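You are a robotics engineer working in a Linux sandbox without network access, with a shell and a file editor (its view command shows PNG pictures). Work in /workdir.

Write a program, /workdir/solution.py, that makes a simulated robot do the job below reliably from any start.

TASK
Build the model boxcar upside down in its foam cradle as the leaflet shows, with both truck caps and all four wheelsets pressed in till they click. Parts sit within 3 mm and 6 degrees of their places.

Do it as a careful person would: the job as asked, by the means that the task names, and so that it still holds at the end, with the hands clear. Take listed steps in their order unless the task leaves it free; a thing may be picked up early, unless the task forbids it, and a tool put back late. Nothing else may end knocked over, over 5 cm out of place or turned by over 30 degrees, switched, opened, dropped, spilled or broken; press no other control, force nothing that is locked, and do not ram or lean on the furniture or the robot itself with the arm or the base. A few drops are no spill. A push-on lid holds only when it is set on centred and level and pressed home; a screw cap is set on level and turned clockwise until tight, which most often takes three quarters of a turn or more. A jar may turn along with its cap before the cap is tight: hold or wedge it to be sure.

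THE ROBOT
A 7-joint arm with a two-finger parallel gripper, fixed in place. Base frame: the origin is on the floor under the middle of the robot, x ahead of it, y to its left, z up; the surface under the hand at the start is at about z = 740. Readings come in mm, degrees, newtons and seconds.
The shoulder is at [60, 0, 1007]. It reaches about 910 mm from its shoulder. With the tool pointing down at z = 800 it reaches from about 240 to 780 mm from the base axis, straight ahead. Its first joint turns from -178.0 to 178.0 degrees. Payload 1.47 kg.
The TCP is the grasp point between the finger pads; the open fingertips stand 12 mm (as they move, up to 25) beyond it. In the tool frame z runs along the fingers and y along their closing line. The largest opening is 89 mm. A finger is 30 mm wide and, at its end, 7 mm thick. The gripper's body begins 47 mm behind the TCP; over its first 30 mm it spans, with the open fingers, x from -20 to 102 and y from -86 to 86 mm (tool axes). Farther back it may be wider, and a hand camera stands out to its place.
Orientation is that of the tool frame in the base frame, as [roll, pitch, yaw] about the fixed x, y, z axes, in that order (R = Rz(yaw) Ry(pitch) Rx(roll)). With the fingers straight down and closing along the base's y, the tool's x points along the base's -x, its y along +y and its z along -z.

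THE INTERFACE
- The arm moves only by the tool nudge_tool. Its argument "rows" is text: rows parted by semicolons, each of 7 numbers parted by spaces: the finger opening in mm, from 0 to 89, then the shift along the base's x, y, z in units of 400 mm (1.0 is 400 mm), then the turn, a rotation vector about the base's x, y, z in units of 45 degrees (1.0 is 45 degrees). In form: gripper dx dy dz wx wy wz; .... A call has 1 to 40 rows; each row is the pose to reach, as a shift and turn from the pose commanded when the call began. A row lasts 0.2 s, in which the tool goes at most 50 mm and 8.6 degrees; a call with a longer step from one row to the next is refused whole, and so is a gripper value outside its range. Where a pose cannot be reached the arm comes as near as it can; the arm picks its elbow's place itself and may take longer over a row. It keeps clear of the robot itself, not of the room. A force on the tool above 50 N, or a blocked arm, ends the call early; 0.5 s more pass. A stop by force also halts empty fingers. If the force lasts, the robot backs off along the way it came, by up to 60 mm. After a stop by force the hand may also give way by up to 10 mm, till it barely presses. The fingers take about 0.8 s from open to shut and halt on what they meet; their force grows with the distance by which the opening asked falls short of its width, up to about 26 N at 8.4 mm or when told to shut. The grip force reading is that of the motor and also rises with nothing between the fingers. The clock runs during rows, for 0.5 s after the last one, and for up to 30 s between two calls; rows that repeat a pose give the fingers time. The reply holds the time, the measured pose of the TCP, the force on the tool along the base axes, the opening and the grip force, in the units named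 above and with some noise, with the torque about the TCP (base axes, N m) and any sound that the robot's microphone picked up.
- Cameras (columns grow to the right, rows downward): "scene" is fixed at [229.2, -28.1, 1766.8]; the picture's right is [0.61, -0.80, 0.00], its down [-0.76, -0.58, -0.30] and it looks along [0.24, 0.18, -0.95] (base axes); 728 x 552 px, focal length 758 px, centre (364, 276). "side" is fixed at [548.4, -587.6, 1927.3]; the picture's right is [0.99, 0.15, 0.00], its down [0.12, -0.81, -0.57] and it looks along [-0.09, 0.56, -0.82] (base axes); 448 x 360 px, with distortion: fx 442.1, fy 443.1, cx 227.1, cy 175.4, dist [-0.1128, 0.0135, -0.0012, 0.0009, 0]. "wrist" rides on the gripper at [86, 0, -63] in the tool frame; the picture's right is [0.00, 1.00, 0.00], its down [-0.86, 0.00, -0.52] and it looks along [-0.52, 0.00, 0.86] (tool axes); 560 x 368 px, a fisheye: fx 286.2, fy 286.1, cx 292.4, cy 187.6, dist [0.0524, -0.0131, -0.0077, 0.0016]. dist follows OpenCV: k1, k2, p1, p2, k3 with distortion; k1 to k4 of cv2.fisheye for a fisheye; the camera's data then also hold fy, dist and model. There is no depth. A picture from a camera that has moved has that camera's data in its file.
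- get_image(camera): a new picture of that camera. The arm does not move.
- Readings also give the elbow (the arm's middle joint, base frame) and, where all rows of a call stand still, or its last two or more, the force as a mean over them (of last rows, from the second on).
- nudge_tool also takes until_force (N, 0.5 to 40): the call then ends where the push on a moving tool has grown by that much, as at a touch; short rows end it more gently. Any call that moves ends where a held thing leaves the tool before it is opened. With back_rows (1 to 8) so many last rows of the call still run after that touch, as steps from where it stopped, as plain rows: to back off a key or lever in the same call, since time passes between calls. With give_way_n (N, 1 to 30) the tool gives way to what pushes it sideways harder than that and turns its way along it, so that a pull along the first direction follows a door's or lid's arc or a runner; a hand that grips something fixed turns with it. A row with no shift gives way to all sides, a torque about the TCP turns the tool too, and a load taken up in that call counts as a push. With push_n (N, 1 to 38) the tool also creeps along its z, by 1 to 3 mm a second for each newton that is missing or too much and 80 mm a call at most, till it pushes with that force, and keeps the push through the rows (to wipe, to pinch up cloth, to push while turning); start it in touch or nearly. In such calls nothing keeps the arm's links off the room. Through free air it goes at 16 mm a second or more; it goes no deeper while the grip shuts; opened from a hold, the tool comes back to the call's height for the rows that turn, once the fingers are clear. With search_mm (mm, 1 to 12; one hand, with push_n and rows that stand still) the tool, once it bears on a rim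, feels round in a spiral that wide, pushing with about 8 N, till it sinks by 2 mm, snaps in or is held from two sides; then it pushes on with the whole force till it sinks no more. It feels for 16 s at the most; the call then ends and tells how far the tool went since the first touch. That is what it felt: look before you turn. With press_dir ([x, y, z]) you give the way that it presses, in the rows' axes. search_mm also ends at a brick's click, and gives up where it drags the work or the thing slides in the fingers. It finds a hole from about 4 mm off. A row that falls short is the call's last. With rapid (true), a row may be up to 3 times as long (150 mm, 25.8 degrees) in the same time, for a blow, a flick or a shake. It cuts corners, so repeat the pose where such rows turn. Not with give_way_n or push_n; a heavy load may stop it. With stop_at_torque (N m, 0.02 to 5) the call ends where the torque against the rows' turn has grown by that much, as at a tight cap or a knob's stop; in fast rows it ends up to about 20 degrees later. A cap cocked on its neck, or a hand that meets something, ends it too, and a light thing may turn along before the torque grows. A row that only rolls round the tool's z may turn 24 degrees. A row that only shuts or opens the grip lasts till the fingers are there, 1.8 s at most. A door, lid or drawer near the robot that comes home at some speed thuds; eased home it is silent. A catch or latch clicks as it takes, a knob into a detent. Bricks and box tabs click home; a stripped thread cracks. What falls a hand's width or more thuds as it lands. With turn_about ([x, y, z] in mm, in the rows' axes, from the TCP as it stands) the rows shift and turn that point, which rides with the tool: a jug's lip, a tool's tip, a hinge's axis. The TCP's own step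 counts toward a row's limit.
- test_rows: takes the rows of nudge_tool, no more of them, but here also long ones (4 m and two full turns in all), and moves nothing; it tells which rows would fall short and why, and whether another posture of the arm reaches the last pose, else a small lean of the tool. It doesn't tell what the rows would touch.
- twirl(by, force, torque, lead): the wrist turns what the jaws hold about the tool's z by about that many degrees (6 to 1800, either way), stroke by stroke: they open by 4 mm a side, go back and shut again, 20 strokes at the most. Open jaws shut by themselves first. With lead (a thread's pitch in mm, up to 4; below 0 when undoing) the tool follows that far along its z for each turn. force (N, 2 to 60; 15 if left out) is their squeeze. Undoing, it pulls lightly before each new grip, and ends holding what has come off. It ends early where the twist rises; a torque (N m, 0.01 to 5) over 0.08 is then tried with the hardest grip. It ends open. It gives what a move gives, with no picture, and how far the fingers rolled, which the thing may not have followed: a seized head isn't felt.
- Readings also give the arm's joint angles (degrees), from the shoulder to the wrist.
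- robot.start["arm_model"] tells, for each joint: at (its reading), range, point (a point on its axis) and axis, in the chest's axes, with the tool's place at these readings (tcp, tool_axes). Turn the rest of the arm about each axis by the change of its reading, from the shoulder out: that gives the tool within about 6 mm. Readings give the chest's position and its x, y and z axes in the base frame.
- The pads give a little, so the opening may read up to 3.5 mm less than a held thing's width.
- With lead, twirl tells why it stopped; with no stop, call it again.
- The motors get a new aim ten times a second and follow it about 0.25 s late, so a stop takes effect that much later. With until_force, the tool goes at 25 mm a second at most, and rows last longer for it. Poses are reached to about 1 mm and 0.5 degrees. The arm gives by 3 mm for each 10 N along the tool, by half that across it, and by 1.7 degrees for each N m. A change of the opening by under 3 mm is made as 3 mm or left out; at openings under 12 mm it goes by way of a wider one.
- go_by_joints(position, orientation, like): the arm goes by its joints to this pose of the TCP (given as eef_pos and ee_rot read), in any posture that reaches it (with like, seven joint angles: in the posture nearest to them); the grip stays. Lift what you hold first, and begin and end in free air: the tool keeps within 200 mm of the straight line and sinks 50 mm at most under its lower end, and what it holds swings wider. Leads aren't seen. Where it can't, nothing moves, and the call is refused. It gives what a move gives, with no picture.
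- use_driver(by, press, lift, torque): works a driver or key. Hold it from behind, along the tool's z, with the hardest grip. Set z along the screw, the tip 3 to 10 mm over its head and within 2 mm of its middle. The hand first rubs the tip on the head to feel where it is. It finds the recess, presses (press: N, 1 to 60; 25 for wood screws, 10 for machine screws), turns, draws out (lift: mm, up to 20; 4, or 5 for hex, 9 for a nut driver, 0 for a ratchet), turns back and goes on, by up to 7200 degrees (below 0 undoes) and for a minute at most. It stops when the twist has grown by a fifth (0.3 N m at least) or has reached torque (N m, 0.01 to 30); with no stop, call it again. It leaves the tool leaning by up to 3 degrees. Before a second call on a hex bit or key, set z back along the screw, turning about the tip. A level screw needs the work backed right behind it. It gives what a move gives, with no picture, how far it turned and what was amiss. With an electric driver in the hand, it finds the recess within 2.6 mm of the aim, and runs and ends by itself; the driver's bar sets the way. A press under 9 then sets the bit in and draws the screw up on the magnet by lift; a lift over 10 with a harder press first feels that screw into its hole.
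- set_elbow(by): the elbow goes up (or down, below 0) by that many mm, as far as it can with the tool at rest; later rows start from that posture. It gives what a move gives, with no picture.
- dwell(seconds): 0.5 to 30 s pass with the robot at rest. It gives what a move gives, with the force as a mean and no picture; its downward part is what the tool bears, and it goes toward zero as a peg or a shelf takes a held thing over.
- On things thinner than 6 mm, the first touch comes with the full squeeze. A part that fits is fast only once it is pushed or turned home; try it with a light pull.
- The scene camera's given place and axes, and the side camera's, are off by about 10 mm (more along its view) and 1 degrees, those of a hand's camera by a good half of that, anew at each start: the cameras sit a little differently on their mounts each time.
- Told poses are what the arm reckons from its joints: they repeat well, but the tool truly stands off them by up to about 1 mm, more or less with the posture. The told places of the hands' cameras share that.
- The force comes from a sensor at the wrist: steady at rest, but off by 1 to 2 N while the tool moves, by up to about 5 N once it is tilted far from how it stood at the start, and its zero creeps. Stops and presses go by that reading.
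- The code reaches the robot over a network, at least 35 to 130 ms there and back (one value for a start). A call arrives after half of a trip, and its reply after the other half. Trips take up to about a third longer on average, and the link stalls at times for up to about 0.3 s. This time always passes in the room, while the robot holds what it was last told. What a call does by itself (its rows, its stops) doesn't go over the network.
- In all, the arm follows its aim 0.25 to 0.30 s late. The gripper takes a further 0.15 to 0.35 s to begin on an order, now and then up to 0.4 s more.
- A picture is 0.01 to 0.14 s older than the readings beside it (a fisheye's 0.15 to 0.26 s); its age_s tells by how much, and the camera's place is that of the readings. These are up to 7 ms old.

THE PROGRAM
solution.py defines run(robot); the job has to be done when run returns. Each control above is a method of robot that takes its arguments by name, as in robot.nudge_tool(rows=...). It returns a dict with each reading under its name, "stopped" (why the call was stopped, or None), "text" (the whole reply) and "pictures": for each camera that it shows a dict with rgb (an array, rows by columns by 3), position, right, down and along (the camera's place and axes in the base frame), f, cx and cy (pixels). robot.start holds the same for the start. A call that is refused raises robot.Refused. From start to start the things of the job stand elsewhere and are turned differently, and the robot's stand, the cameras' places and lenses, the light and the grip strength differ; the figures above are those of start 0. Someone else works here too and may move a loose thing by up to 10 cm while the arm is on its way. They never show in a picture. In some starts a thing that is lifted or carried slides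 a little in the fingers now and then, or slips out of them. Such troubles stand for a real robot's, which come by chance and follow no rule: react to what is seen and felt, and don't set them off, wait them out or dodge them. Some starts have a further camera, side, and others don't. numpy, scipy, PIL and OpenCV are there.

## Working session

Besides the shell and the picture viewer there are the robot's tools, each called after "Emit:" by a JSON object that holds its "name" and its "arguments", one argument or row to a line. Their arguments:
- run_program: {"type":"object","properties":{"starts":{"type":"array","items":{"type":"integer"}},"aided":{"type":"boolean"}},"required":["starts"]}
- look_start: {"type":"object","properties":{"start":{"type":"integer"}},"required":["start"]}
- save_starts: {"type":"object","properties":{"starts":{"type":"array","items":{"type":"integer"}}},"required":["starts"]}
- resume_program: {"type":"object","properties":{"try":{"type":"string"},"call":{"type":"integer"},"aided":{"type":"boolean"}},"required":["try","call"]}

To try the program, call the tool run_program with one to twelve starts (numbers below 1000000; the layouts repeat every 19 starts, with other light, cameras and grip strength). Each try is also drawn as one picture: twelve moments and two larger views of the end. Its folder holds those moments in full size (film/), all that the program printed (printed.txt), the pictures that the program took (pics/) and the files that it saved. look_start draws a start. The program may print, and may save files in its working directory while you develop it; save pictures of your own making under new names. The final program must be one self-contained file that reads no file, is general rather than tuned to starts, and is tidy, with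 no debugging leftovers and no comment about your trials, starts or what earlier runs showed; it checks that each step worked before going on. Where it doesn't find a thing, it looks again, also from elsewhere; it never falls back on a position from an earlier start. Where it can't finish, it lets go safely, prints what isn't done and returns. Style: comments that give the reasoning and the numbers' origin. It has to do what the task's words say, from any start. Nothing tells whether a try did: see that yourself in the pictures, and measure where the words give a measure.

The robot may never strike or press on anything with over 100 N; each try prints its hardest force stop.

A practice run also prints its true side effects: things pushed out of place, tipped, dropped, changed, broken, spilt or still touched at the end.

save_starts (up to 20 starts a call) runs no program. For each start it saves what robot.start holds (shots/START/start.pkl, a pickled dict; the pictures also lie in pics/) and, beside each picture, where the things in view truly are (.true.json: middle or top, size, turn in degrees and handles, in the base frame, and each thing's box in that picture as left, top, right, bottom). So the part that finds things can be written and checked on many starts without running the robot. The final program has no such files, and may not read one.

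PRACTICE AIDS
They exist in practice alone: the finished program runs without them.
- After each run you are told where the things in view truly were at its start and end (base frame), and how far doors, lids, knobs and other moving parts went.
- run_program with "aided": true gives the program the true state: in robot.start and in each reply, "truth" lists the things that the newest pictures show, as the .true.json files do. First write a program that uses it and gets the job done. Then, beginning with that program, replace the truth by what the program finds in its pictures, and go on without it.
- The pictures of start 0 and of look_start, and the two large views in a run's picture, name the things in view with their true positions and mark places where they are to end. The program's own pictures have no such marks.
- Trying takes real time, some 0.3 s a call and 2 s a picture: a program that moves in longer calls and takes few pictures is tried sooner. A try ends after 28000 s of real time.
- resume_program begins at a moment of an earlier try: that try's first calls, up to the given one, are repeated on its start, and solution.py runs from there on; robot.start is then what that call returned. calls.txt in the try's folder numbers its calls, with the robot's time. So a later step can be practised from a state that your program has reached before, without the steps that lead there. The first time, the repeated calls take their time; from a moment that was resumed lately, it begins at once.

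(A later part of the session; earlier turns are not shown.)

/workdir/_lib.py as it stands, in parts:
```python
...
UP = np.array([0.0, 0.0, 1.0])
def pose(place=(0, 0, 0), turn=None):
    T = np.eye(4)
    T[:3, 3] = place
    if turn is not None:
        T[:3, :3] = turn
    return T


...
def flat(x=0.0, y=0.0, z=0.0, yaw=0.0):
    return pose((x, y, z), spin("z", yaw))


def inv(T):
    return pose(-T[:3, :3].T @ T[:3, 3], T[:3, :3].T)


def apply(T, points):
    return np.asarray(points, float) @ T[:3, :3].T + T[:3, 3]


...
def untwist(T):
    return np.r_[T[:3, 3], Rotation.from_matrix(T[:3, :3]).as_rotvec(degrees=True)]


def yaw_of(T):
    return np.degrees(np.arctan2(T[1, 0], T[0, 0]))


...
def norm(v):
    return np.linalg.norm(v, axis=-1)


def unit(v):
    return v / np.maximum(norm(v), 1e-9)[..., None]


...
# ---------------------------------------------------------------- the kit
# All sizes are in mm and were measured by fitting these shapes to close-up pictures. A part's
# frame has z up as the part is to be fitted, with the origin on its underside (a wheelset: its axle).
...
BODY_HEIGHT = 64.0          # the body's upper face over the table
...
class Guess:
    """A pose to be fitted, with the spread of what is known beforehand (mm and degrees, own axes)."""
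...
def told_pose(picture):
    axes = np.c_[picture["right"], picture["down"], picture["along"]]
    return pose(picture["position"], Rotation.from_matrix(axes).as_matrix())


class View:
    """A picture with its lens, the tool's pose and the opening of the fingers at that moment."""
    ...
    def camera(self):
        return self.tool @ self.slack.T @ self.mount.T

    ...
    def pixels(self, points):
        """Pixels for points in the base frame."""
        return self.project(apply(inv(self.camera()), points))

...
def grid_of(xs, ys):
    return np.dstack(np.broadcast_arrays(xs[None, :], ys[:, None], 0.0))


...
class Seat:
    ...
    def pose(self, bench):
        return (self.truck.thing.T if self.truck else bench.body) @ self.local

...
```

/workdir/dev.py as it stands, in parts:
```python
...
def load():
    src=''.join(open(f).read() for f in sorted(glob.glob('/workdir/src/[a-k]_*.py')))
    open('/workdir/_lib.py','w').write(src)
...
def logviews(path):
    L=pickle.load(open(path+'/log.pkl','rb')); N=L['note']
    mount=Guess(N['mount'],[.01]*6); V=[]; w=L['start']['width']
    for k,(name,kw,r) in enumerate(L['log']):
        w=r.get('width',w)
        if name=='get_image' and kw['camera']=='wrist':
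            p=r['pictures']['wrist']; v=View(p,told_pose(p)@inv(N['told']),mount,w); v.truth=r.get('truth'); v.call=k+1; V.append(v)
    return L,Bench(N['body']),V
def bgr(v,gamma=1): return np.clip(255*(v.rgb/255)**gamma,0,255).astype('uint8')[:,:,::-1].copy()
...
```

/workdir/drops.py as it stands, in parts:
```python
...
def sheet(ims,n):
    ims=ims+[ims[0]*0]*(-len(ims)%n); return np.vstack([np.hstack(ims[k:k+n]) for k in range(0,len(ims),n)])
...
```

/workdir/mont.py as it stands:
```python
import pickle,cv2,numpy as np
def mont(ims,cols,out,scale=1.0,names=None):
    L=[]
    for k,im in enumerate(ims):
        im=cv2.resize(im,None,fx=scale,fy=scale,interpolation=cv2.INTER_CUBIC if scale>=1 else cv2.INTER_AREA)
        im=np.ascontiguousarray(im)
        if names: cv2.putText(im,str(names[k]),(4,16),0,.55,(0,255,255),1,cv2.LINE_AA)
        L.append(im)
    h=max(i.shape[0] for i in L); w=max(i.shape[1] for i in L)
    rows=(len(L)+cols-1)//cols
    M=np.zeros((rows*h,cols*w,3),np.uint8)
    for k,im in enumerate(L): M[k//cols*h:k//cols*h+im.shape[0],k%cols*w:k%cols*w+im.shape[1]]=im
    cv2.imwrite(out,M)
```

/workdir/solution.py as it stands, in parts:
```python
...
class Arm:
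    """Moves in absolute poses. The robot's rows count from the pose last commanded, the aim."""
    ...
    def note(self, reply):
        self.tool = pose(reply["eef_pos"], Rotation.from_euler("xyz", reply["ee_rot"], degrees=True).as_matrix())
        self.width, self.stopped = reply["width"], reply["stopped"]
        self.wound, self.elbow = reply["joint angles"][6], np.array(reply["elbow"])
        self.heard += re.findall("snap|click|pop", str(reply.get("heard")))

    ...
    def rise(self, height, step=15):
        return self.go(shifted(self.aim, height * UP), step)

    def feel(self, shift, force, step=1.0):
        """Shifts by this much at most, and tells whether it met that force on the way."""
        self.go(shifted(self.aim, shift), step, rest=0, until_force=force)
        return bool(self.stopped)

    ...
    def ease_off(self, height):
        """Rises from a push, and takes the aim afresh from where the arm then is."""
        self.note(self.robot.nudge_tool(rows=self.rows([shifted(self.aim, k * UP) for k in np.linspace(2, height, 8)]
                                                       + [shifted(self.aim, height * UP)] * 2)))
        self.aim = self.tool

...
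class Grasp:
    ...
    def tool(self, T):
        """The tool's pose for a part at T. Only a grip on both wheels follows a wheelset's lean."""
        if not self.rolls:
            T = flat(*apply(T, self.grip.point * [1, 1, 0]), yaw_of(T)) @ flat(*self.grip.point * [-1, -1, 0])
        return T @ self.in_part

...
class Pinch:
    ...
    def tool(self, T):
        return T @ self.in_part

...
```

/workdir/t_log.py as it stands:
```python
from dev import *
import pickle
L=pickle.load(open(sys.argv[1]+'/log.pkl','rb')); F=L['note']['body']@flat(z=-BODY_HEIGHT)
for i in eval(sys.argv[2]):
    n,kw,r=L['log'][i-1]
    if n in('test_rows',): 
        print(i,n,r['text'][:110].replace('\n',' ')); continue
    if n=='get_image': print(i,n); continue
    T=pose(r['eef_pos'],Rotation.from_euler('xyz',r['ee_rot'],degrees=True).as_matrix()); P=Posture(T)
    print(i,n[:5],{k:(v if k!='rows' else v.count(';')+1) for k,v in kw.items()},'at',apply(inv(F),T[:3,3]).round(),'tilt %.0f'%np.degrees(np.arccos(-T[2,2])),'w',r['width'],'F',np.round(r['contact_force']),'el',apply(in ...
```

View /workdir/v/a.png

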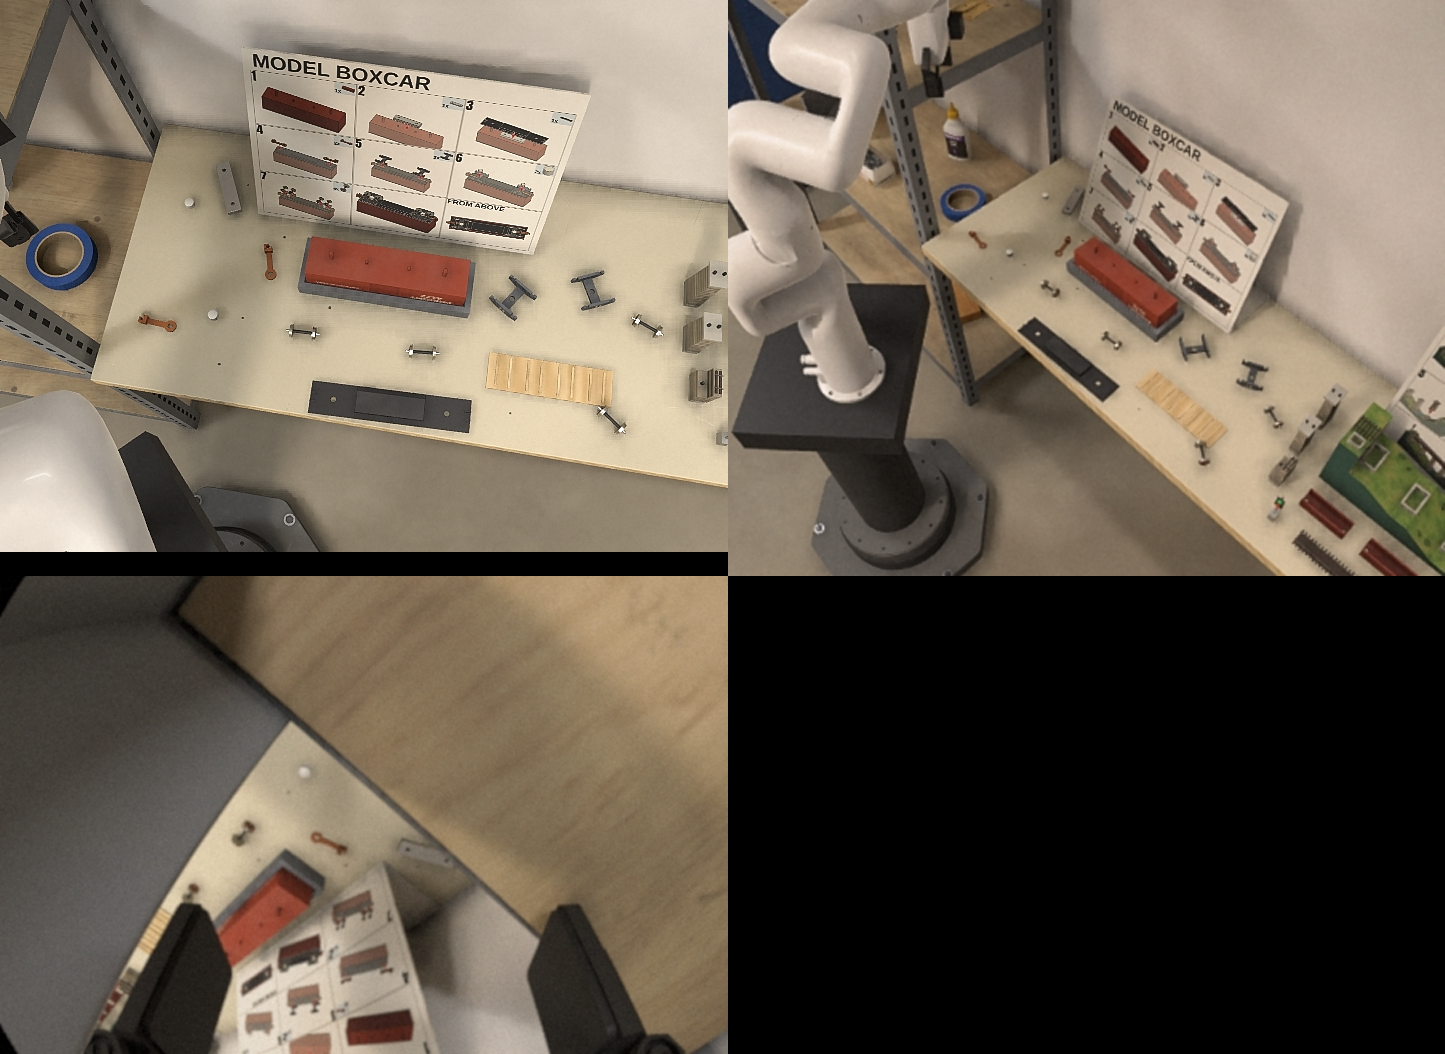

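```bash
cd /workdir && ls shots | wc -l; cat > t_starts.py <<'E'
from dev import *
import pickle,glob,json,os
def bodies():
    B={}
    for run in sorted(glob.glob('runs/02*_start*')):
        try: L=pickle.load(open(run+'/log.pkl','rb')); B[int(run.split('start')[1])%19]=L['note']['body']
        except Exception: pass
    return B
if os.path.exists('v/bodies.pkl'): B=pickle.load(open('v/bodies.pkl','rb'))
else: B=bodies(); pickle.dump(B,open('v/bodies.pkl','wb'))
def starts():
    for d in glob.glob('shots/*'):
        yield int(d[6:]),pickle.load(open(d+'/start.pkl','rb'))
if __name__=='__main__':
    print({k:untwist(T)[[0,1,5]].round().tolist() for k,T in sorted(B.items())})
    rows=[]
    for n,s in starts():
        if n%19 not in B: continue
        F=B[n%19]@flat(z=-BODY_HEIGHT); T=pose(s['eef_pos'],Rotation.from_euler('xyz',s['ee_rot'],degrees=True).as_matrix())
        rows.append((apply(inv(F),T[:3,3]).round().tolist(),apply(inv(F)@T,(90,0,-63)).round().tolist(),round(yaw_of(F)),n,np.round(s['ee_rot']).tolist(),np.round(s['eef_pos']).tolist()))
    rows.sort(key=lambda r:r[0][0]); print(len(rows))
    for r in rows[:22]+rows[-3:]: print(r)
    print(np.ptp([r[-1] for r in rows],axis=0),np.min([r[-1] for r in rows],axis=0))
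E
python t_starts.py
```

```text
79
{0: [495.0, 198.0, -45.0], 1: [388.0, 375.0, -45.0], 2: [459.0, 233.0, -45.0], 3: [530.0, 303.0, -45.0], 4: [530.0, 234.0, -45.0], 5: [540.0, 90.0, -90.0], 6: [424.0, 269.0, -45.0], 7: [530.0, 163.0, -45.0], 8: [459.0, 233.0, -45.0], 9: [459.0, 303.0, -45.0], 10: [600.0, 375.0, -45.0], 11: [601.0, 234.0, -45.0], 12: [439.0, -210.0, -90.0], 13: [389.0, 376.0, -45.0], 14: [565.0, 199.0, -45.0], 15: [540.0, 90.0, -90.0], 16: [565.0, 198.0, -45.0], 17: [495.0, 198.0, -45.0], 18: [495.0, 340.0, -45.0]}
79
([-473.0, -26.0, 376.0], [-536.0, -89.0, 439.0], -45, 150, [-180.0, 0.0, -180.0], [142.0, 514.0, 1116.0])
([-411.0, -33.0, 376.0], [-475.0, -97.0, 439.0], -45, 109, [180.0, -0.0, 180.0], [251.0, 466.0, 1116.0])
([-369.0, -304.0, 294.0], [-432.0, -368.0, 357.0], -45, 113, [180.0, 0.0, -180.0], [19.0, 386.0, 1034.0])
([-338.0, -246.0, 287.0], [-402.0, -310.0, 350.0], -45, 156, [-180.0, 0.0, -180.0], [117.0, 299.0, 1026.0])
([-334.0, -209.0, 324.0], [-398.0, -273.0, 387.0], -45, 134, [-180.0, 0.0, 180.0], [4.0, 463.0, 1064.0])
([-334.0, -155.0, 278.0], [-398.0, -219.0, 341.0], -45, 111, [180.0, 0.0, 180.0], [219.0, 325.0, 1017.0])
([-334.0, -270.0, 313.0], [-397.0, -333.0, 376.0], -45, 18, [-180.0, 0.0, 180.0], [68.0, 386.0, 1053.0])
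([-333.0, -169.0, 299.0], [-397.0, -232.0, 362.0], -45, 137, [180.0, 0.0, -180.0], [176.0, 350.0, 1039.0])
([-332.0, -66.0, 361.0], [-396.0, -129.0, 424.0], -45, 118, [180.0, 0.0, 180.0], [249.0, 422.0, 1101.0])
([-332.0, -218.0, 345.0], [-395.0, -281.0, 408.0], -45, 135, [180.0, -0.0, 180.0], [70.0, 313.0, 1085.0])
([-331.0, -141.0, 301.0], [-395.0, -205.0, 364.0], -45, 127, [180.0, 0.0, 180.0], [55.0, 510.0, 1041.0])
([-327.0, -135.0, 294.0], [-390.0, -199.0, 357.0], -45, 154, [180.0, 0.0, -180.0], [132.0, 368.0, 1034.0])
([-319.0, -289.0, 280.0], [-319.0, -379.0, 343.0], -90, 110, [-180.0, 0.0, 180.0], [251.0, 409.0, 1020.0])
([-307.0, -27.0, 330.0], [-371.0, -91.0, 393.0], -45, 122, [180.0, 0.0, -180.0], [222.0, 431.0, 1070.0])
([-302.0, -75.0, 268.0], [-365.0, -139.0, 331.0], -45, 101, [180.0, 0.0, -180.0], [158.0, 430.0, 1008.0])
([-296.0, -190.0, 336.0], [-360.0, -254.0, 399.0], -45, 143, [180.0, 0.0, -180.0], [256.0, 450.0, 1076.0])
([-292.0, -51.0, 331.0], [-355.0, -115.0, 394.0], -45, 6, [-180.0, 0.0, 180.0], [182.0, 439.0, 1071.0])
([-288.0, -222.0, 291.0], [-352.0, -286.0, 354.0], -45, 117, [-180.0, 0.0, -180.0], [169.0, 350.0, 1031.0])
([-287.0, -11.0, 325.0], [-350.0, -75.0, 388.0], -45, 131, [180.0, 0.0, 180.0], [284.0, 393.0, 1064.0])
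([-285.0, -169.0, 358.0], [-285.0, -259.0, 421.0], -90, 148, [-180.0, 0.0, 180.0], [371.0, 375.0, 1098.0])
([-275.0, -160.0, 287.0], [-338.0, -224.0, 350.0], -45, 104, [-180.0, 0.0, -180.0], [151.0, 384.0, 1026.0])
([-252.0, 17.0, 338.0], [-316.0, -47.0, 401.0], -45, 0, [180.0, 0.0, 180.0], [329.0, 389.0, 1078.0])
([157.0, -124.0, 355.0], [93.0, -188.0, 419.0], -45, 153, [-180.0, -0.0, -180.0], [411.0, 176.0, 1095.0])
([161.0, -175.0, 355.0], [97.0, -238.0, 418.0], -45, 139, [-180.0, 0.0, -180.0], [415.0, 32.0, 1095.0])
([164.0, -292.0, 325.0], [100.0, -356.0, 388.0], -45, 3, [-180.0, 0.0, 180.0], [439.0, -19.0, 1065.0])
[528. 673. 108.] [   4. -159. 1008.]
```

```bash
cd /workdir && cat > t_post.py <<'E'
from t_starts import *
L=pickle.load(open('runs/024_start223/log.pkl','rb')); s=L['start']; F=B[14]@flat(z=-BODY_HEIGHT)
p=s['pictures']['wrist']; v=View(p,told_pose(p),Guess(np.eye(4),np.ones(6)))
print('cam',apply(inv(F),v.camera()[:3,3]),'tcp',apply(inv(F),s['eef_pos']))
def back(v,uv,z):
    g=apply(F,grid_of(np.arange(-600,-300,1.),np.arange(-300,250,1.))+z*UP).reshape(-1,3)
    k=norm(v.pixels(g)-uv).argmin(); return apply(inv(F),g[k])
for z in (352,358): print(z,[back(v,uv,z) for uv in ((137,26),(223,112),(410,268),(160,0))])
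S=dict(starts()); ims=[]
for n in (150,109,118,111,137,127):
    s=S[n]; F=B[n%19]@flat(z=-BODY_HEIGHT); p=s['pictures']['wrist']; v=View(p,told_pose(p),Guess(np.eye(4),np.ones(6)))
    im=p['rgb'][...,::-1].copy()
    for x,y in ((-412,-211),(-412,-176),(-447,-211),(-412,200)):
        for z in np.arange(0,420,10):
            q=apply(F,(x,y,z))
            if unit(apply(inv(v.camera()),q))[2]>.2: cv2.circle(im,tuple(v.pixels(q[None])[0].round().astype(int)),1,(0,0,255),-1)
    cv2.putText(im,str(n),(3,22),0,.8,(0,255,255),2); ims.append(im[::1,::1])
from drops import sheet
cv2.imwrite('v/a.png',cv2.resize(sheet(ims,3),None,fx=.8,fy=.8,interpolation=cv2.INTER_AREA))
E
python t_post.py
```

```text
cam [-445.35 -163.05  440.06] tcp [-383.89 -101.75  376.26]
352 [array([-415., -201.,  352.]), array([-412., -161.,  352.]), array([-416.,  -54.,  352.]), array([-426., -200.,  352.])]
358 [array([-417., -198.,  358.]), array([-415., -161.,  358.]), array([-418.,  -62.,  358.]), array([-428., -197.,  358.])]
```

View /workdir/v/a.png

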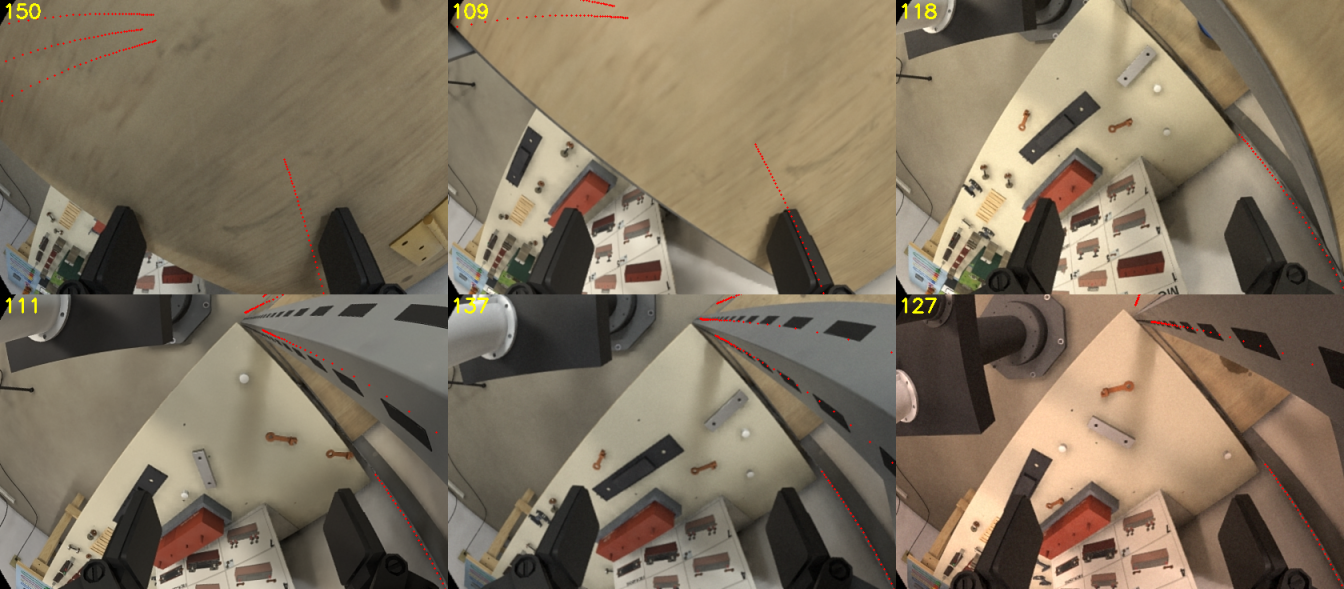

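```bash
cd /workdir && python t_log.py runs/024_start217 "range(346,366)" | cut -c1-130,175-290; python - <<'E'
from dev import *
from drops import sheet
L,b,V=logviews('runs/024_start217'); ims=[]
for v in V:
    if v.call in (345,352,378,381,384,393):
        c=v.pixels(apply(L['note']['body'],[(-80,0,12)]))[0].astype(int); im=bgr(v,.6)
        r=85 if v.call<390 else 45
        im=cv2.getRectSubPix(im,(2*r,2*r),tuple(map(float,c))); im=cv2.resize(im,(440,440),interpolation=cv2.INTER_CUBIC); cv2.putText(im,str(v.call),(3,22),0,.8,(0,0,255),2); ims.append(im)
cv2.imwrite('v/a.png',sheet(ims,3))
E
grep -n "def swivel" -B1 -A22 src/d_fit.py
```

```text
346 nudge {'rows': 13, 'until_force': 4} at [-61.   1. 111.] tilt 0 w 37.2 F [ 1. -0.  1.] el [-101. -365.  553.] J [25, 6, 13, 13 on the tool changed by as much as was asked; the commanded po 
347 nudge {'rows': 3} at [-61.   1. 111.] tilt 0 w 46.0 F [1. 0. 0.] el [-101. -365.  553.] J [25, 6, 13, 130, -2, 44, -96]  
348 nudge {'rows': 6} at [-61.   0. 136.] tilt 0 w 46.0 F [1. 0. 1.] el [-105. -377.  556.] J [25, 4, 13, 129, -2, 48, -96]  
349 test_rows every row is in reach
350 nudge {'rows': 3} at [-63.  -0. 147.] tilt 0 w 46.0 F [1. 0. 0.] el [-108. -384.  558.] J [25, 2, 13, 129, -1, 49, -96]  
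351 nudge {'rows': 3} at [-63.  -0. 147.] tilt 0 w 69.9 F [1. 0. 0.] el [-108. -384.  558.] J [25, 2, 13, 129, -1, 49, -96]  
352 get_image
353 test_rows every row is in reach
354 nudge {'rows': 3} at [-63.  -0. 147.] tilt 0 w 0.0 F [0. 0. 0.] el [-108. -384.  558.] J [25, 2, 13, 129, -1, 49, -96]  
355 nudge {'rows': 4} at [-55.  -1. 123.] tilt 0 w 0.0 F [1. 0. 1.] el [-102. -373.  555.] J [24, 5, 13, 130, -1, 45, -97]  
356 nudge {'rows': 18, 'until_force': 2.0} at [-55.  -0. 107.] tilt 0 w 0.0 F [ 0. -0.  2.] el [ -98. -364.  552.] J [24, 6, 13, 1e on the tool changed by as much as was asked; the commanded po 
357 nudge {'rows': 4, 'push_n': np.float64(8.0)} at [-55.   1. 106.] tilt 0 w 0.0 F [-0. -1.  8.] el [ -99. -362.  552.] J [24, 7,
358 nudge {'rows': 4, 'push_n': np.float64(9.5)} at [-55.   1. 106.] tilt 0 w 0.0 F [ 0. -1.  9.] el [ -99. -362.  552.] J [24, 7,
359 nudge {'rows': 4, 'push_n': np.float64(11.0)} at [-55.   2. 106.] tilt 1 w 0.0 F [ 1. -1. 11.] el [ -99. -362.  552.] J [24, 7
360 nudge {'rows': 4, 'push_n': np.float64(12.5)} at [-54.   2. 105.] tilt 1 w 0.0 F [ 1. -2. 12.] el [ -98. -362.  552.] J [24, 7
361 nudge {'rows': 4, 'push_n': np.float64(14.0)} at [-54.   2. 105.] tilt 1 w 0.0 F [ 2. -1. 14.] el [ -98. -362.  552.] J [24, 7
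362 nudge {'rows': 4, 'push_n': np.float64(15.5)} at [-53.   3. 105.] tilt 1 w 0.0 F [ 1. -3. 16.] el [ -97. -361.  551.] J [24, 7
363 nudge {'rows': 10} at [-55.  -0. 129.] tilt 0 w 0.0 F [1. 0. 0.] el [-103. -375.  555.] J [24, 4, 13, 130, -1, 46, -97]  
364 test_rows every row is in reach
365 nudge {'rows': 36} at [145. -76.  78.] tilt 12 w 0.0 F [ 1. -0.  1.] el [ -47. -353.  541.] J [10, 13, -5, 127, 18, 46, 62]  
178-
179:    def swivel(self, reach):
180-        """Turns the guess about its z to where the shape lies best on the edges."""
181-        self.guess.T = self.guess.prior = next(self.leads([flat(yaw=yaw) for yaw in range(-reach, reach + 1)]), self.guess.T)
182-
183-    def evidence(self):
184-        """A vote for each edge point that lies on an edge of its own direction, and some off for the others."""
185-        self.match(1.5)
186-        aligned = sharpness(sample(self.view.tensor, self.targets), self.normals, 4)
187-        return self.share @ (self.strength * aligned * np.exp(-self.gaps**2) - 0.25)
188-
189-    def agreement(self):
190-        """The share of the outline that lies within about a pixel of an edge in the picture."""
191-        self.match(1.5)
192-        votes = self.share * self.outer
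193-        return (votes * self.strength * np.exp(-self.gaps**2 / 2)).sum() / max(votes.sum(), 8.0)
194-
195-
196-def fit(sightings, guesses, reaches=(5, 3, 2, 1.5, 1.5)):
197-    """Moves the guesses till the shapes lie on their edges: Gauss-Newton with a shrinking search."""
198-    at = {g: slice(6 * k, 6 * k + 6) for k, g in enumerate(guesses)}
199-    for reach in reaches:
200-        for sighting in sightings:
201-            sighting.match(reach)
```

View /workdir/v/a.png

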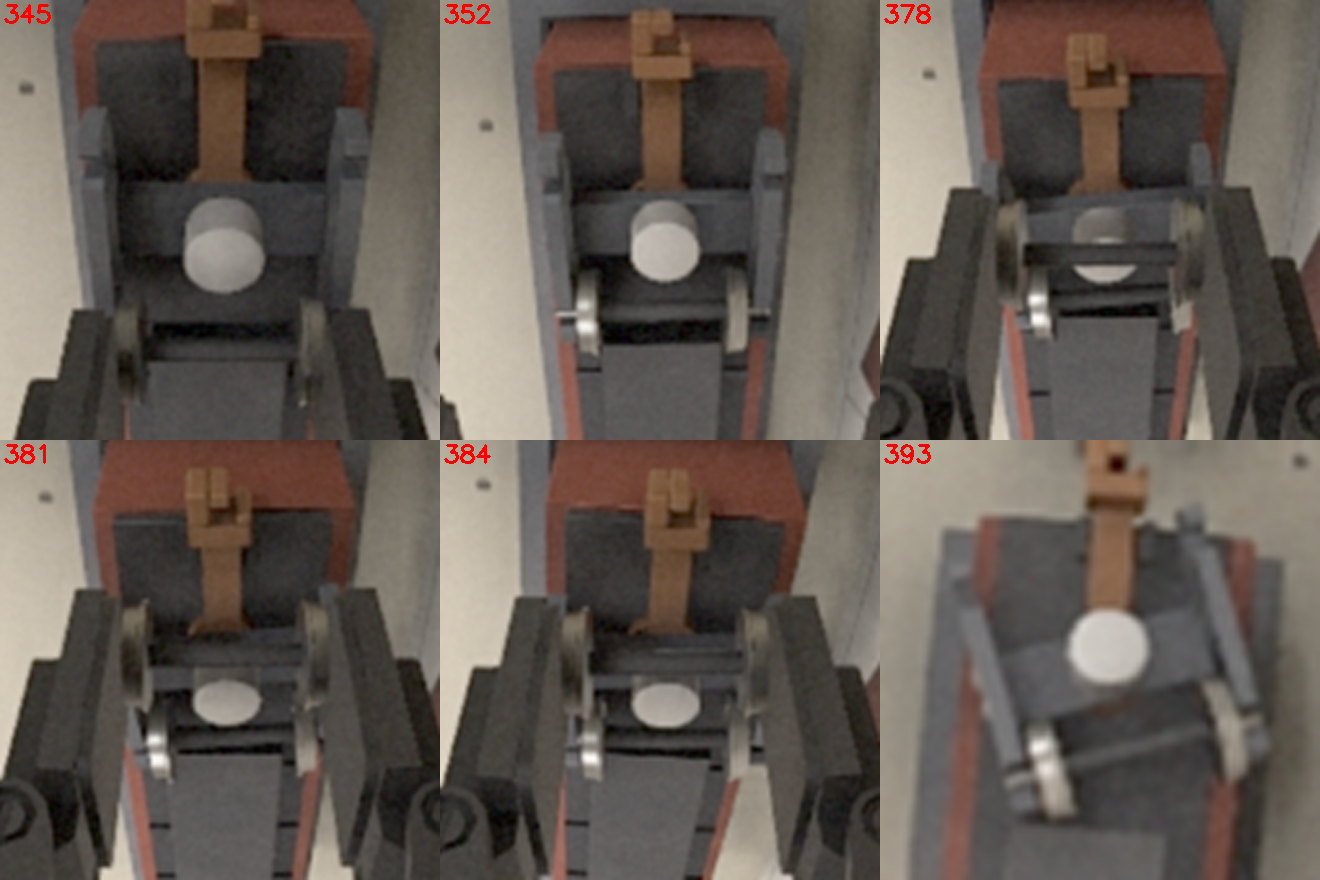

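```bash
cd /workdir && grep -h "press" runs/024_start217/dev.txt; echo; cat runs/02[24]_start*/dev.txt | grep press | awk '{k=$3; s=$(NF-3); print k, $0}' | sed -E 's/^([a-z]+) .* end /\1 /' | sort | awk '{a[$1]=a[$1]" | "$2" "$3" "$NF} END{for(k in a) print k":"a[k]}' | cut -c1-2600; awk '$1>=400' runs/024_start219/dev.txt | grep -v "search.*\[\]$\| off " | cut -c1-170 | head -40
```

```text
296 press truck cap at the left end 1.7 8.0 ['snap'] 1.6
328 press truck cap at the right end 1.8 11.0 ['snap'] 0.6
362 press wheelset at the left end -1.7 15.5 ['snap'] -3.7

wheelset: | -0.0 12.5 -1.8 | -0.0 14.0 -1.7 | -0.0 14.0 -1.8 | -0.0 14.0 -1.9 | -0.0 14.0 -1.9 | -0.0 14.0 -2.0 | -0.0 14.0 -2.0 | -0.0 15.5 -1.5 | -0.0 15.5 -1.6 | -0.0 15.5 -1.7 | -0.0 15.5 -1.8 | -0.0 15.5 -2.1 | -0.1 14.0 -1.4 | -0.1 14.0 -1.5 | -0.1 14.0 -1.5 | -0.1 14.0 -1.7 | -0.1 14.0 -1.8 | -0.1 14.0 -2.0 | -0.1 14.0 -2.1 | -0.1 14.0 -2.1 | -0.1 14.0 -2.2 | -0.1 14.0 -2.2 | -0.1 15.5 -1.7 | -0.1 15.5 -1.9 | -0.1 15.5 -2.0 | -0.1 15.5 -2.0 | -0.1 15.5 -2.1 | -0.1 15.5 -2.2 | -0.1 15.5 -2.5 | -0.2 14.0 -1.8 | -0.2 14.0 -2.1 | -0.2 14.0 -2.2 | -0.2 15.5 -1.9 | -0.2 15.5 -1.9 | -0.2 15.5 -2.0 | -0.2 15.5 -2.2 | -0.3 12.5 -1.9 | -0.3 14.0 -1.6 | -0.3 14.0 -1.7 | -0.3 14.0 -2.0 | -0.3 14.0 -2.1 | -0.3 15.5 -2.3 | -0.3 15.5 -2.3 | -0.4 14.0 -1.9 | -0.4 14.0 -2.0 | -0.4 14.0 -2.1 | -0.4 14.0 -2.1 | -1.0 15.5 -2.9 | -1.2 14.0 -2.9 | -1.2 15.5 -3.5 | -1.3 12.5 -3.2 | -1.4 12.5 -2.7 | -1.4 14.0 -3.5 | -1.4 14.0 -3.6 | -1.5 14.0 -3.4 | -1.7 15.5 -3.7 | 0.0 14.0 -1.7 | 0.0 14.0 -1.8 | 0.0 15.5 -2.0 | 0.1 14.0 -1.6 | 0.1 14.0 -1.7 | 0.1 14.0 -1.8 | 0.1 14.0 -1.8 | 0.1 14.0 -1.9 | 0.1 14.0 -2.2 | 0.1 15.5 -1.4 | 0.1 15.5 -1.7 | 0.1 15.5 -1.7 | 0.1 15.5 -1.9 | 0.1 15.5 -1.9 | 0.1 15.5 -2.0 | 0.1 15.5 -2.3 | 0.1 17.0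 -2.2 | 0.2 14.0 -1.1 | 0.2 14.0 -1.6 | 0.2 15.5 -1.8 | 0.2 17.0 -2.2 | 0.3 12.5 -1.2
truck: | 1.6 11.0 0.4 | 1.6 9.5 0.5 | 1.7 8.0 0.2 | 1.7 8.0 1.5 | 1.7 8.0 1.6 | 1.7 9.5 0.4 | 1.7 9.5 0.5 | 1.8 11.0 0.3 | 1.8 11.0 0.6 | 1.8 8.0 0.4 | 1.8 8.0 0.7 | 1.8 8.0 1.6 | 1.8 9.5 0.3 | 1.8 9.5 0.4 | 1.8 9.5 0.4 | 1.9 11.0 0.6 | 1.9 8.0 0.3 | 1.9 8.0 0.5 | 1.9 8.0 0.6 | 1.9 8.0 0.7 | 1.9 9.5 0.5 | 1.9 9.5 0.5 | 1.9 9.5 0.6 | 1.9 9.5 0.6 | 2.0 11.0 0.3 | 2.0 11.0 0.5 | 2.0 8.0 0.3 | 2.0 8.0 0.4 | 2.0 8.0 0.6 | 2.0 8.0 0.7 | 2.0 8.0 0.8 | 2.0 8.0 1.8 | 2.0 9.5 0.5 | 2.1 11.0 0.6 | 2.1 8.0 0.8 | 2.2 11.0 0.7 | 2.2 8.0 0.7 | 2.2 8.0 2.1 | 2.2 9.5 0.6 | 2.2 9.5 0.7 | 2.2 9.5 0.7 | 2.3 9.5 0.7
400 down False -0.44
401 shut 37.2 37.4
407 measure slack [ 0.38  0.12  0.02 -0.07] body 0.91 truck [(-0.0, 0.77)] hand [ 1.27 -0.06 -0.28 -0.06  0.   -0.04] 0.64
410 measure slack [ 0.33 -0.08  0.13 -0.08] body 0.90 truck [(0.1, 0.84)] hand [-0.22 -0.4  -0.24 -0.26  0.   -0.03] 0.51
413 measure slack [ 0.48  0.23  0.19 -0.07] body 0.91 truck [(-0.1, 0.85)] hand [ 1.85 -0.57 -0.46 -0.05  0.    0.3 ] 0.63
416 measure slack [ 0.49 -0.02  0.15 -0.09] body 0.89 truck [(-0.1, 0.86)] hand [ 2.21  0.05 -0.22  0.23  0.    0.29] 0.61
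418 sunk wheelset at the left end -0.03
424 check wheelset at the left end slack [ 0.44  0.09 -0.04 -0.07] body 0.93 truck [(0.7, 0.64)] [-0.33 -0.6   0.12  0.93 -0.01 -0.91] 0.73
434 press wheelset at the left end -1.2 15.5 ['snap'] -3.5
439 approach wheelset w37.4 turn 0 tilt 34 slide 0 skew 0 moved [-2.01 -1.09  0.53  2.09  0.01  0.09] agree 0.71 True
442 approach wheelset w21 turn 270 tilt 12 slide 0 skew 0 moved [ 0.3   0.85 -1.14 -2.06  0.    0.78] agree 0.78 True
445 down True 1.63
447 shut 20.9 21
451 set down [ 77.61 -93.64  28.25] lean 12 -> 0 True 0.3 20.9
458 approach wheelset w37.4 turn 180 tilt 0 slide 0 skew 0 moved [ 8.13 -1.5  -1.18 -0.12 -0.    0.96] agree 0.72 True
461 approach wheelset w37.4 turn 180 tilt 0 slide 0 skew 0 moved [-0.84 -0.04  1.1  -1.58  0.01 -1.  ] agree 0.74 True
464 down False -0.3
465 shut 37.2 37.4
471 measure slack [ 0.76 -0.25 -0.05 -0.11] body 0.89 truck [(0.7, 0.5)] hand [-0.17  0.61 -0.38  0.42  0.    0.04] 0.76
474 measure slack [ 0.73 -0.24  0.03 -0.12] body 0.85 truck [(2.8, 0.69)] hand [-0.32  0.6  -0.39  0.21  0.    0.18] 0.67
477 measure slack [ 0.78 -0.42  0.11 -0.07] body 0.83 truck [(3.2, 0.62)] hand [-0.15  0.52 -0.6   0.38  0.    0.3 ] 0.68
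478 sunk wheelset at the left end -0.31
485 check wheelset at the left end slack [ 0.32 -0.42 -0.05 -0.13] body 0.92 truck [(2.8, 0.83)] [-0.08  0.08  0.68  0.59  0.   -1.19] 0.7
495 press wheelset at the left end -1.0 15.5 ['snap'] -2.9
500 approach wheelset w21 turn 270 tilt 34 slide 5 skew 0 moved [ 0.45 -0.16 -0.8  -1.31 -0.01 -0.15] agree 0.75 True
503 down True 1.11
505 shut 20.9 21
509 set down [ 122.67 -135.87   29.76] lean 34 -> 0 True 0.3 20.9
516 approach wheelset w37.4 turn 180 tilt 0 slide 0 skew 0 moved [ -5.2   -1.44  -0.97  -0.02   2.3  177.68] agree 0.75 True
519 down False -0.4
520 shut 37.6 37.4
525 measure slack [ 1.11  0.07  0.08 -0.14] body 0.91 truck [(-0.1, 0.7)] hand [ 0.53  0.55  0.22  0.41 -0.    0.14] 0.79
528 measure slack [ 1.1   0.04  0.28 -0.13] body 0.88 truck [(-0.2, 0.77)] hand [ 0.43  0.56 -0.18  0.46 -0.   -0.04] 0.68
529 sunk wheelset at the right end -0.05
535 check wheelset at the right end slack [ 1.71  0.28  0.01 -0.11] body 0.91 truck [(0.3, 0.7)] [ 1.4   0.04 -2.53 -1.    0.01  1.37] 0.57
545 press wheelset at the right end -0.1 15.5 ['snap'] -1.7
610 examine wheelset [108. -15.  68.] -> [101.   9.  60.] askew 10 [0.16, -0.06] 0.73
619 examine wheelset [101.   9.  60.] -> [105.  16.  10.] flat 0 [0.19, 0.16] 0.26
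628 examine wheelset [ 64. -30.  39.] -> [105.   4.  60.] askew 21 [0.11, -0.01] 0.49
638 examine wheelset [105.   4.  60.] -> [102.  13.  11.] flat 0 [0.19, 0.19] 0.29
```

```bash
cd /workdir && grep -H "press truck cap" runs/02[24]_start*/dev.txt | awk '$NF>1.2' | cut -c1-120; cat > t_press.py <<'E'
from dev import *
import pickle
for run,call in eval(sys.argv[1]):
    L=pickle.load(open('runs/'+run+'/log.pkl','rb')); z0=None
    for i in range(call-int(sys.argv[2]),call+1):
        n,kw,r=L['log'][i-1]
        if 'eef_pos' in r: print(run,i,{k:(float(v) if k!='rows' else v.count(';')+1) for k,v in kw.items()},r['time_s'],r['eef_pos'],r['contact_force'],r.get('heard'),(r['stopped'] or '')[:40])
    print()
E
python t_press.py "[('024_start217',296),('024_start217',328)]" 4; python - <<'E'
import pickle
L=pickle.load(open('/workdir/runs/024_start217/log.pkl','rb')); print(L['log'][295][2]['text'])
E
```

```text
runs/022_start205/dev.txt:238 press truck cap at the left end 1.7 8.0 ['snap'] 1.5
runs/022_start207/dev.txt:250 press truck cap at the left end 1.8 8.0 ['snap'] 1.6
runs/022_start208/dev.txt:272 press truck cap at the left end 2.0 8.0 ['snap'] 1.8
runs/024_start217/dev.txt:296 press truck cap at the left end 1.7 8.0 ['snap'] 1.6
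runs/024_start219/dev.txt:356 press truck cap at the left end 2.2 8.0 ['snap'] 2.1
024_start217 293 {'rows': 3} 570.0 [402.0, 289.6, 881.0] [0.9, 0.4, 0.3] None 
024_start217 294 {'rows': 3} 571.3 [401.7, 289.0, 865.0] [0.6, 0.2, 0.5] None 
024_start217 295 {'rows': 18, 'until_force': 2.0} 574.8 [401.9, 289.8, 853.0] [0.5, -0.1, 0.8] None stopped in row 15: the force on the tool
024_start217 296 {'rows': 4, 'push_n': 8.0} 576.2 [402.1, 290.0, 852.9] [-1.9, -2.3, 8.3] None 

024_start217 324 {'rows': 3} 628.0 [515.0, 176.1, 865.5] [1.2, 0.0, 1.0] None 
024_start217 325 {'rows': 18, 'until_force': 2.0} 631.4 [515.2, 176.0, 853.1] [0.9, 0.0, 1.7] None stopped in row 14: the force on the tool
024_start217 326 {'rows': 4, 'push_n': 8.0} 632.8 [515.6, 176.2, 852.8] [-0.1, -0.9, 7.5] None 
024_start217 327 {'rows': 4, 'push_n': 9.5} 634.2 [515.9, 176.5, 852.7] [-0.9, -1.2, 9.1] None 
024_start217 328 {'rows': 4, 'push_n': 11.0} 635.6 [515.8, 176.7, 851.9] [-2.2, -1.6, 11.4] snap 

time_s: 576.2
eef_pos: [402.1, 290.0, 852.9]
ee_rot: [179.9, 0.1, 134.9]
contact_force: [-1.9, -2.3, 8.3]
mean force: [-1.68, -2.09, 7.29]
wrist_torque: [-0.04, 0.15, -0.01]
width: 0.0
gripper_force: 21.6
joint angles: [63.3, 5.9, -23.1, 130.9, 3.2, 43.6, -96.9]
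elbow: [112.9, 60.1, 1293.9]
joints allow a turn about the tool's z of: [300.0, -80.0]
chest position: [-0.1, -0.1, 1007.0]
chest axes: [[1.0, 0.0, 0.0002], [0.0, 1.0, 0.0001], [-0.0002, -0.0001, 1.0]]
```

```bash
cd /workdir && python - <<'E'
import pickle
for run,call in [('022_start205',238),('022_start207',250),('022_start208',272),('024_start217',296),('024_start219',356)]:
    L=pickle.load(open('runs/'+run+'/log.pkl','rb'))
    for i in range(call-40,call+3):
        n,kw,r=L['log'][i-1]
        if r.get('heard') or 'push_n' in kw or 'until_force' in kw: print(run,i,{k:(float(v) if k!='rows' else v.count(';')+1) for k,v in kw.items()},r['eef_pos'],r['contact_force'],r['width'],r.get('heard'),(r['stopped'] or '')[:30])
E
awk '$1>=270 && $1<=296' runs/024_start217/dev.txt | cut -c1-160; awk '$1>=325 && $1<=356' runs/024_start219/dev.txt | cut -c1-160
```

```text
022_start205 204 {'rows': 19, 'until_force': 4.0} [540.3, 11.7, 838.9] [-0.9, 0.1, 0.3] 48.0 None stopped in row 19: the force o
022_start205 217 {'rows': 18, 'until_force': 2.0} [399.7, 267.7, 767.6] [-0.4, 0.0, -0.2] 25.6 None 
022_start205 227 {'rows': 14, 'until_force': 4.0} [540.1, 169.9, 845.1] [-0.5, -0.5, 0.7] 13.6 None stopped in row 14: the force o
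022_start205 228 {'rows': 3} [540.1, 169.9, 845.1] [-0.4, -0.2, 0.0] 22.0 snap 
022_start205 237 {'rows': 18, 'until_force': 2.0} [539.5, 170.0, 852.5] [0.0, -0.3, 0.3] 0.0 None stopped in row 15: the force o
022_start205 238 {'rows': 4, 'push_n': 8.0} [539.9, 170.1, 852.3] [-4.3, -1.8, 9.2] 0.0 None 
022_start207 216 {'rows': 19, 'until_force': 4.0} [550.6, 142.4, 838.0] [0.4, 1.0, 0.2] 47.9 None stopped in row 19: the force o
022_start207 229 {'rows': 18, 'until_force': 2.0} [330.4, 137.0, 766.8] [0.6, 1.1, -0.4] 26.3 None 
022_start207 239 {'rows': 14, 'until_force': 4.0} [437.7, 254.9, 843.9] [0.5, 0.9, 0.1] 13.7 None stopped in row 13: the force o
022_start207 240 {'rows': 3} [437.7, 254.9, 843.9] [0.4, 1.2, -0.4] 22.0 snap 
022_start207 249 {'rows': 18, 'until_force': 2.0} [437.8, 254.8, 851.8] [0.6, 1.2, 0.4] 0.0 None stopped in row 14: the force o
022_start207 250 {'rows': 4, 'push_n': 8.0} [438.0, 255.0, 851.6] [-2.8, -1.1, 9.4] 0.0 None 
022_start208 238 {'rows': 19, 'until_force': 4.0} [551.9, 283.2, 838.8] [-0.2, -0.1, 0.1] 47.9 None stopped in row 19: the force o
022_start208 251 {'rows': 18, 'until_force': 2.0} [268.7, 420.5, 768.2] [-0.3, -0.2, -0.7] 25.5 None 
022_start208 261 {'rows': 14, 'until_force': 4.0} [439.0, 395.8, 845.6] [-0.4, -0.2, 0.0] 13.7 None stopped in row 14: the force o
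022_start208 262 {'rows': 3} [439.0, 395.8, 845.7] [0.0, -0.2, -0.9] 22.1 snap 
022_start208 271 {'rows': 18, 'until_force': 2.0} [438.3, 395.8, 853.0] [-0.2, 0.0, -0.3] 0.0 None stopped in row 14: the force o
022_start208 272 {'rows': 4, 'push_n': 8.0} [438.5, 396.2, 852.8] [-3.4, -3.5, 9.6] 0.0 None 
024_start217 262 {'rows': 19, 'until_force': 4.0} [520.7, 171.5, 839.6] [0.7, -0.2, 0.8] 48.1 None stopped in row 19: the force o
024_start217 275 {'rows': 18, 'until_force': 2.0} [167.3, 342.9, 768.4] [1.0, 0.0, 0.1] 25.6 None 
024_start217 285 {'rows': 13, 'until_force': 4.0} [403.3, 289.6, 845.6] [0.9, -0.1, 1.3] 14.1 None stopped in row 13: the force o
024_start217 286 {'rows': 3} [403.3, 289.6, 845.6] [1.1, 0.3, 0.6] 21.6 snap 
024_start217 295 {'rows': 18, 'until_force': 2.0} [401.9, 289.8, 853.0] [0.5, -0.1, 0.8] 0.0 None stopped in row 15: the force o
024_start217 296 {'rows': 4, 'push_n': 8.0} [402.1, 290.0, 852.9] [-1.9, -2.3, 8.3] 0.0 None 
024_start219 322 {'rows': 19, 'until_force': 4.0} [656.1, 318.6, 839.3] [0.5, -0.2, 1.0] 47.9 None stopped in row 19: the force o
024_start219 335 {'rows': 18, 'until_force': 2.0} [437.1, 337.0, 768.0] [0.8, -0.1, 0.3] 25.5 None 
024_start219 345 {'rows': 13, 'until_force': 4.0} [542.3, 432.6, 845.5] [0.6, -0.3, 0.6] 13.7 None stopped in row 13: the force o
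024_start219 346 {'rows': 3} [542.4, 432.6, 845.6] [0.6, -0.3, 0.0] 22.0 snap 
024_start219 355 {'rows': 18, 'until_force': 2.0} [543.4, 433.1, 853.4] [0.4, -0.4, 0.5] 0.0 None stopped in row 14: the force o
024_start219 356 {'rows': 4, 'push_n': 8.0} [543.7, 433.5, 853.3] [-2.7, -3.2, 8.4] 0.0 None 
272 approach truck cap w14 turn 120 tilt 0 slide 0 skew 0 moved [ 0.22 -0.29 -0.07 -0.   -0.    1.57] agree 0.82 True
275 down False 0.16
276 shut 14.1 14
281 measure slack [ 1.45 -0.35  0.15 -0.1 ] body 0.90 truck [(0.1, 0.83)] hand [-0.5   0.5  -0.09 -0.03  0.01  0.  ] 0.68
281 off [-0.56  0.82 21.43  0.09  0.05 -0.07]
284 measure slack [ 1.5  -0.12  0.12 -0.05] body 0.95 truck [(0.4, 0.85)] hand [-0.46  0.57  0.    0.    0.01 -0.  ] 0.77
284 off [-0.3  -0.25  9.96  0.08  0.05 -0.14]
285 sunk truck cap at the left end -0.24
291 check truck cap at the left end slack [ 1.26 -0.07 -0.02 -0.03] body 0.92 truck [(0.1, 0.85)] [-0.14 -0.16  0.77  0.17  0.22  0.  ] 0.95
296 press truck cap at the left end 1.7 8.0 ['snap'] 1.6
328 check truck frame at the right end slack [ 1.43 -0.78  0.09  0.02] body 0.80 truck [] [ 0.65  0.12  0.93 -0.22 -0.63 -0.01] 0.81
332 approach truck cap w14 turn 90 tilt 0 slide 0 skew 0 moved [ -0.23  -0.63  -0.04  -0.    -0.   -11.56] agree 0.83 True
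335 down False -0.16
336 shut 13.7 14
341 measure slack [ 0.46  0.51  0.2  -0.06] body 0.87 truck [(-0.0, 0.8)] hand [-1.59 -0.86 -0.1   0.05  0.02  0.  ] 0.78
341 off [ 0.03 -2.27 22.01  0.14  0.04 -0.06]
344 measure slack [0.25 0.31 0.17 0.13] body 0.89 truck [(-0.4, 0.81)] hand [-1.61 -0.88 -0.03  0.05  0.03 -0.  ] 0.84
344 off [-0.36 -0.23  9.83  0.11  0.06 -0.27]
345 sunk truck cap at the left end 0.13
351 check truck cap at the left end slack [ 0.35  0.76 -0.05 -0.05] body 0.90 truck [(-0.0, 0.81)] [ 0.14 -0.17  1.23  0.1   0.2   0.  ] 0.97
356 press truck cap at the left end 2.2 8.0 ['snap'] 2.1
```

```bash
cd /workdir && cp solution.py v/solution_024.py && cat src/[a-k]_*.py > solution.py && cat >> solution.py <<'E'
def run(robot):
    arm = Arm(robot); arm.aim = arm.tool; arm.opening = 0
    for f in (8, 9.5, 11, 12.5, 14, 16, 18, 21, 24):
        r = robot.nudge_tool(rows=arm.rows([arm.aim] * 4), push_n=f)
        print(f, r['eef_pos'], r['contact_force'], r.get('heard'))
    arm.note(r); arm.ease_off(20)
    arm.feel(-24 * UP, 2.0); print('touch', arm.tool[2, 3]); arm.rise(40)
E
```

```text
(no output)
```

Emit:
{"name": "resume_program", "arguments": {
  "try": "024_start217",
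  "call": 296
}}

```text
start 217: the program crashed; ended at 576 s after 0 calls; force stops 0; side effects: bx cap1 is still touched; picture: runs/025_start217/film.png
truly, at the start (base frame, mm): steel weight middle [297.0, 341.0, 744.0], turned -129.0 degrees; underframe middle [326.0, 132.0, 746.0], turned -34.0 degrees; knuckle coupler middle [186.0, 295.0, 745.0], turned 41.0 degrees; truck frame middle [603.0, 83.0, 748.0], turned -61.0 degrees; knuckle coupler middle [361.0, 346.0, 745.0], turned -132.0 degrees; truck frame middle [757.0, 146.0, 748.0], turned -142.0 degrees; truck cap middle [453.0, 137.0, 745.0], turned 109.0 degrees; wheelset middle [626.0, -151.0, 750.0], turned 58.0 degrees; wheelset middle [498.0, 94.0, 750.0], turned -70.0 degrees; truck cap middle [168.0, 344.0, 745.0], turned -175.0 degrees; wheelset middle [723.0, -12.0, 750.0], turned -89.0 degrees; wheelset middle [675.0, -15.0, 751.0], turned 68.0 degrees; boxcar leaflet middle [526.0, 358.0, 885.0], turned -44.0 degrees; boxcar body middle [460.0, 233.0, 785.0], turned -45.0 degrees
truly, at the end (base frame, mm): steel weight middle [460.0, 234.0, 808.0], turned -45.0 degrees; underframe middle [460.0, 234.0, 810.0], turned 135.0 degrees; knuckle coupler middle [389.0, 304.0, 813.0], turned 135.0 degrees; truck frame middle [403.0, 290.0, 819.0], turned 135.0 degrees; knuckle coupler middle [530.0, 164.0, 813.0], turned -45.0 degrees; truck frame middle [516.0, 177.0, 819.0], turned -45.0 degrees; truck cap middle [453.0, 137.0, 745.0], turned 109.0 degrees; wheelset middle [626.0, -151.0, 750.0], turned 58.0 degrees; wheelset middle [498.0, 94.0, 750.0], turned -70.0 degrees; truck cap middle [403.0, 291.0, 823.0], turned -114.0 degrees; wheelset middle [723.0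, -12.0, 750.0], turned -89.0 degrees; wheelset middle [675.0, -15.0, 751.0], turned 68.0 degrees; boxcar body middle [460.0, 234.0, 785.0], turned -45.0 degrees; boxcar leaflet middle [526.0, 358.0, 885.0], turned -44.0 degrees; wheelset holder middle [559.0, -21.0, 743.0], turned -45.0 degrees
Traceback (most recent call last):
  File "solution.py", line 2365, in run
    arm = Arm(robot); arm.aim = arm.tool; arm.opening = 0
  File "solution.py", line 762, in __init__
    self.told_mount = inv(self.tool) @ told_pose(robot.start["pictures"]["wrist"])
                                                 ~~~~~~~~~~~~~~~~~~~~~~~^^^^^^^^^
KeyError: 'wrist'
```

```bash
cd /workdir && sed -i "s/    arm = Arm(robot); arm.aim = arm.tool; arm.opening = 0/    robot.start['pictures'] = robot.get_image(camera='wrist')['pictures']; arm = Arm(robot); arm.opening = 0/" solution.py
```

```text
(no output)
```

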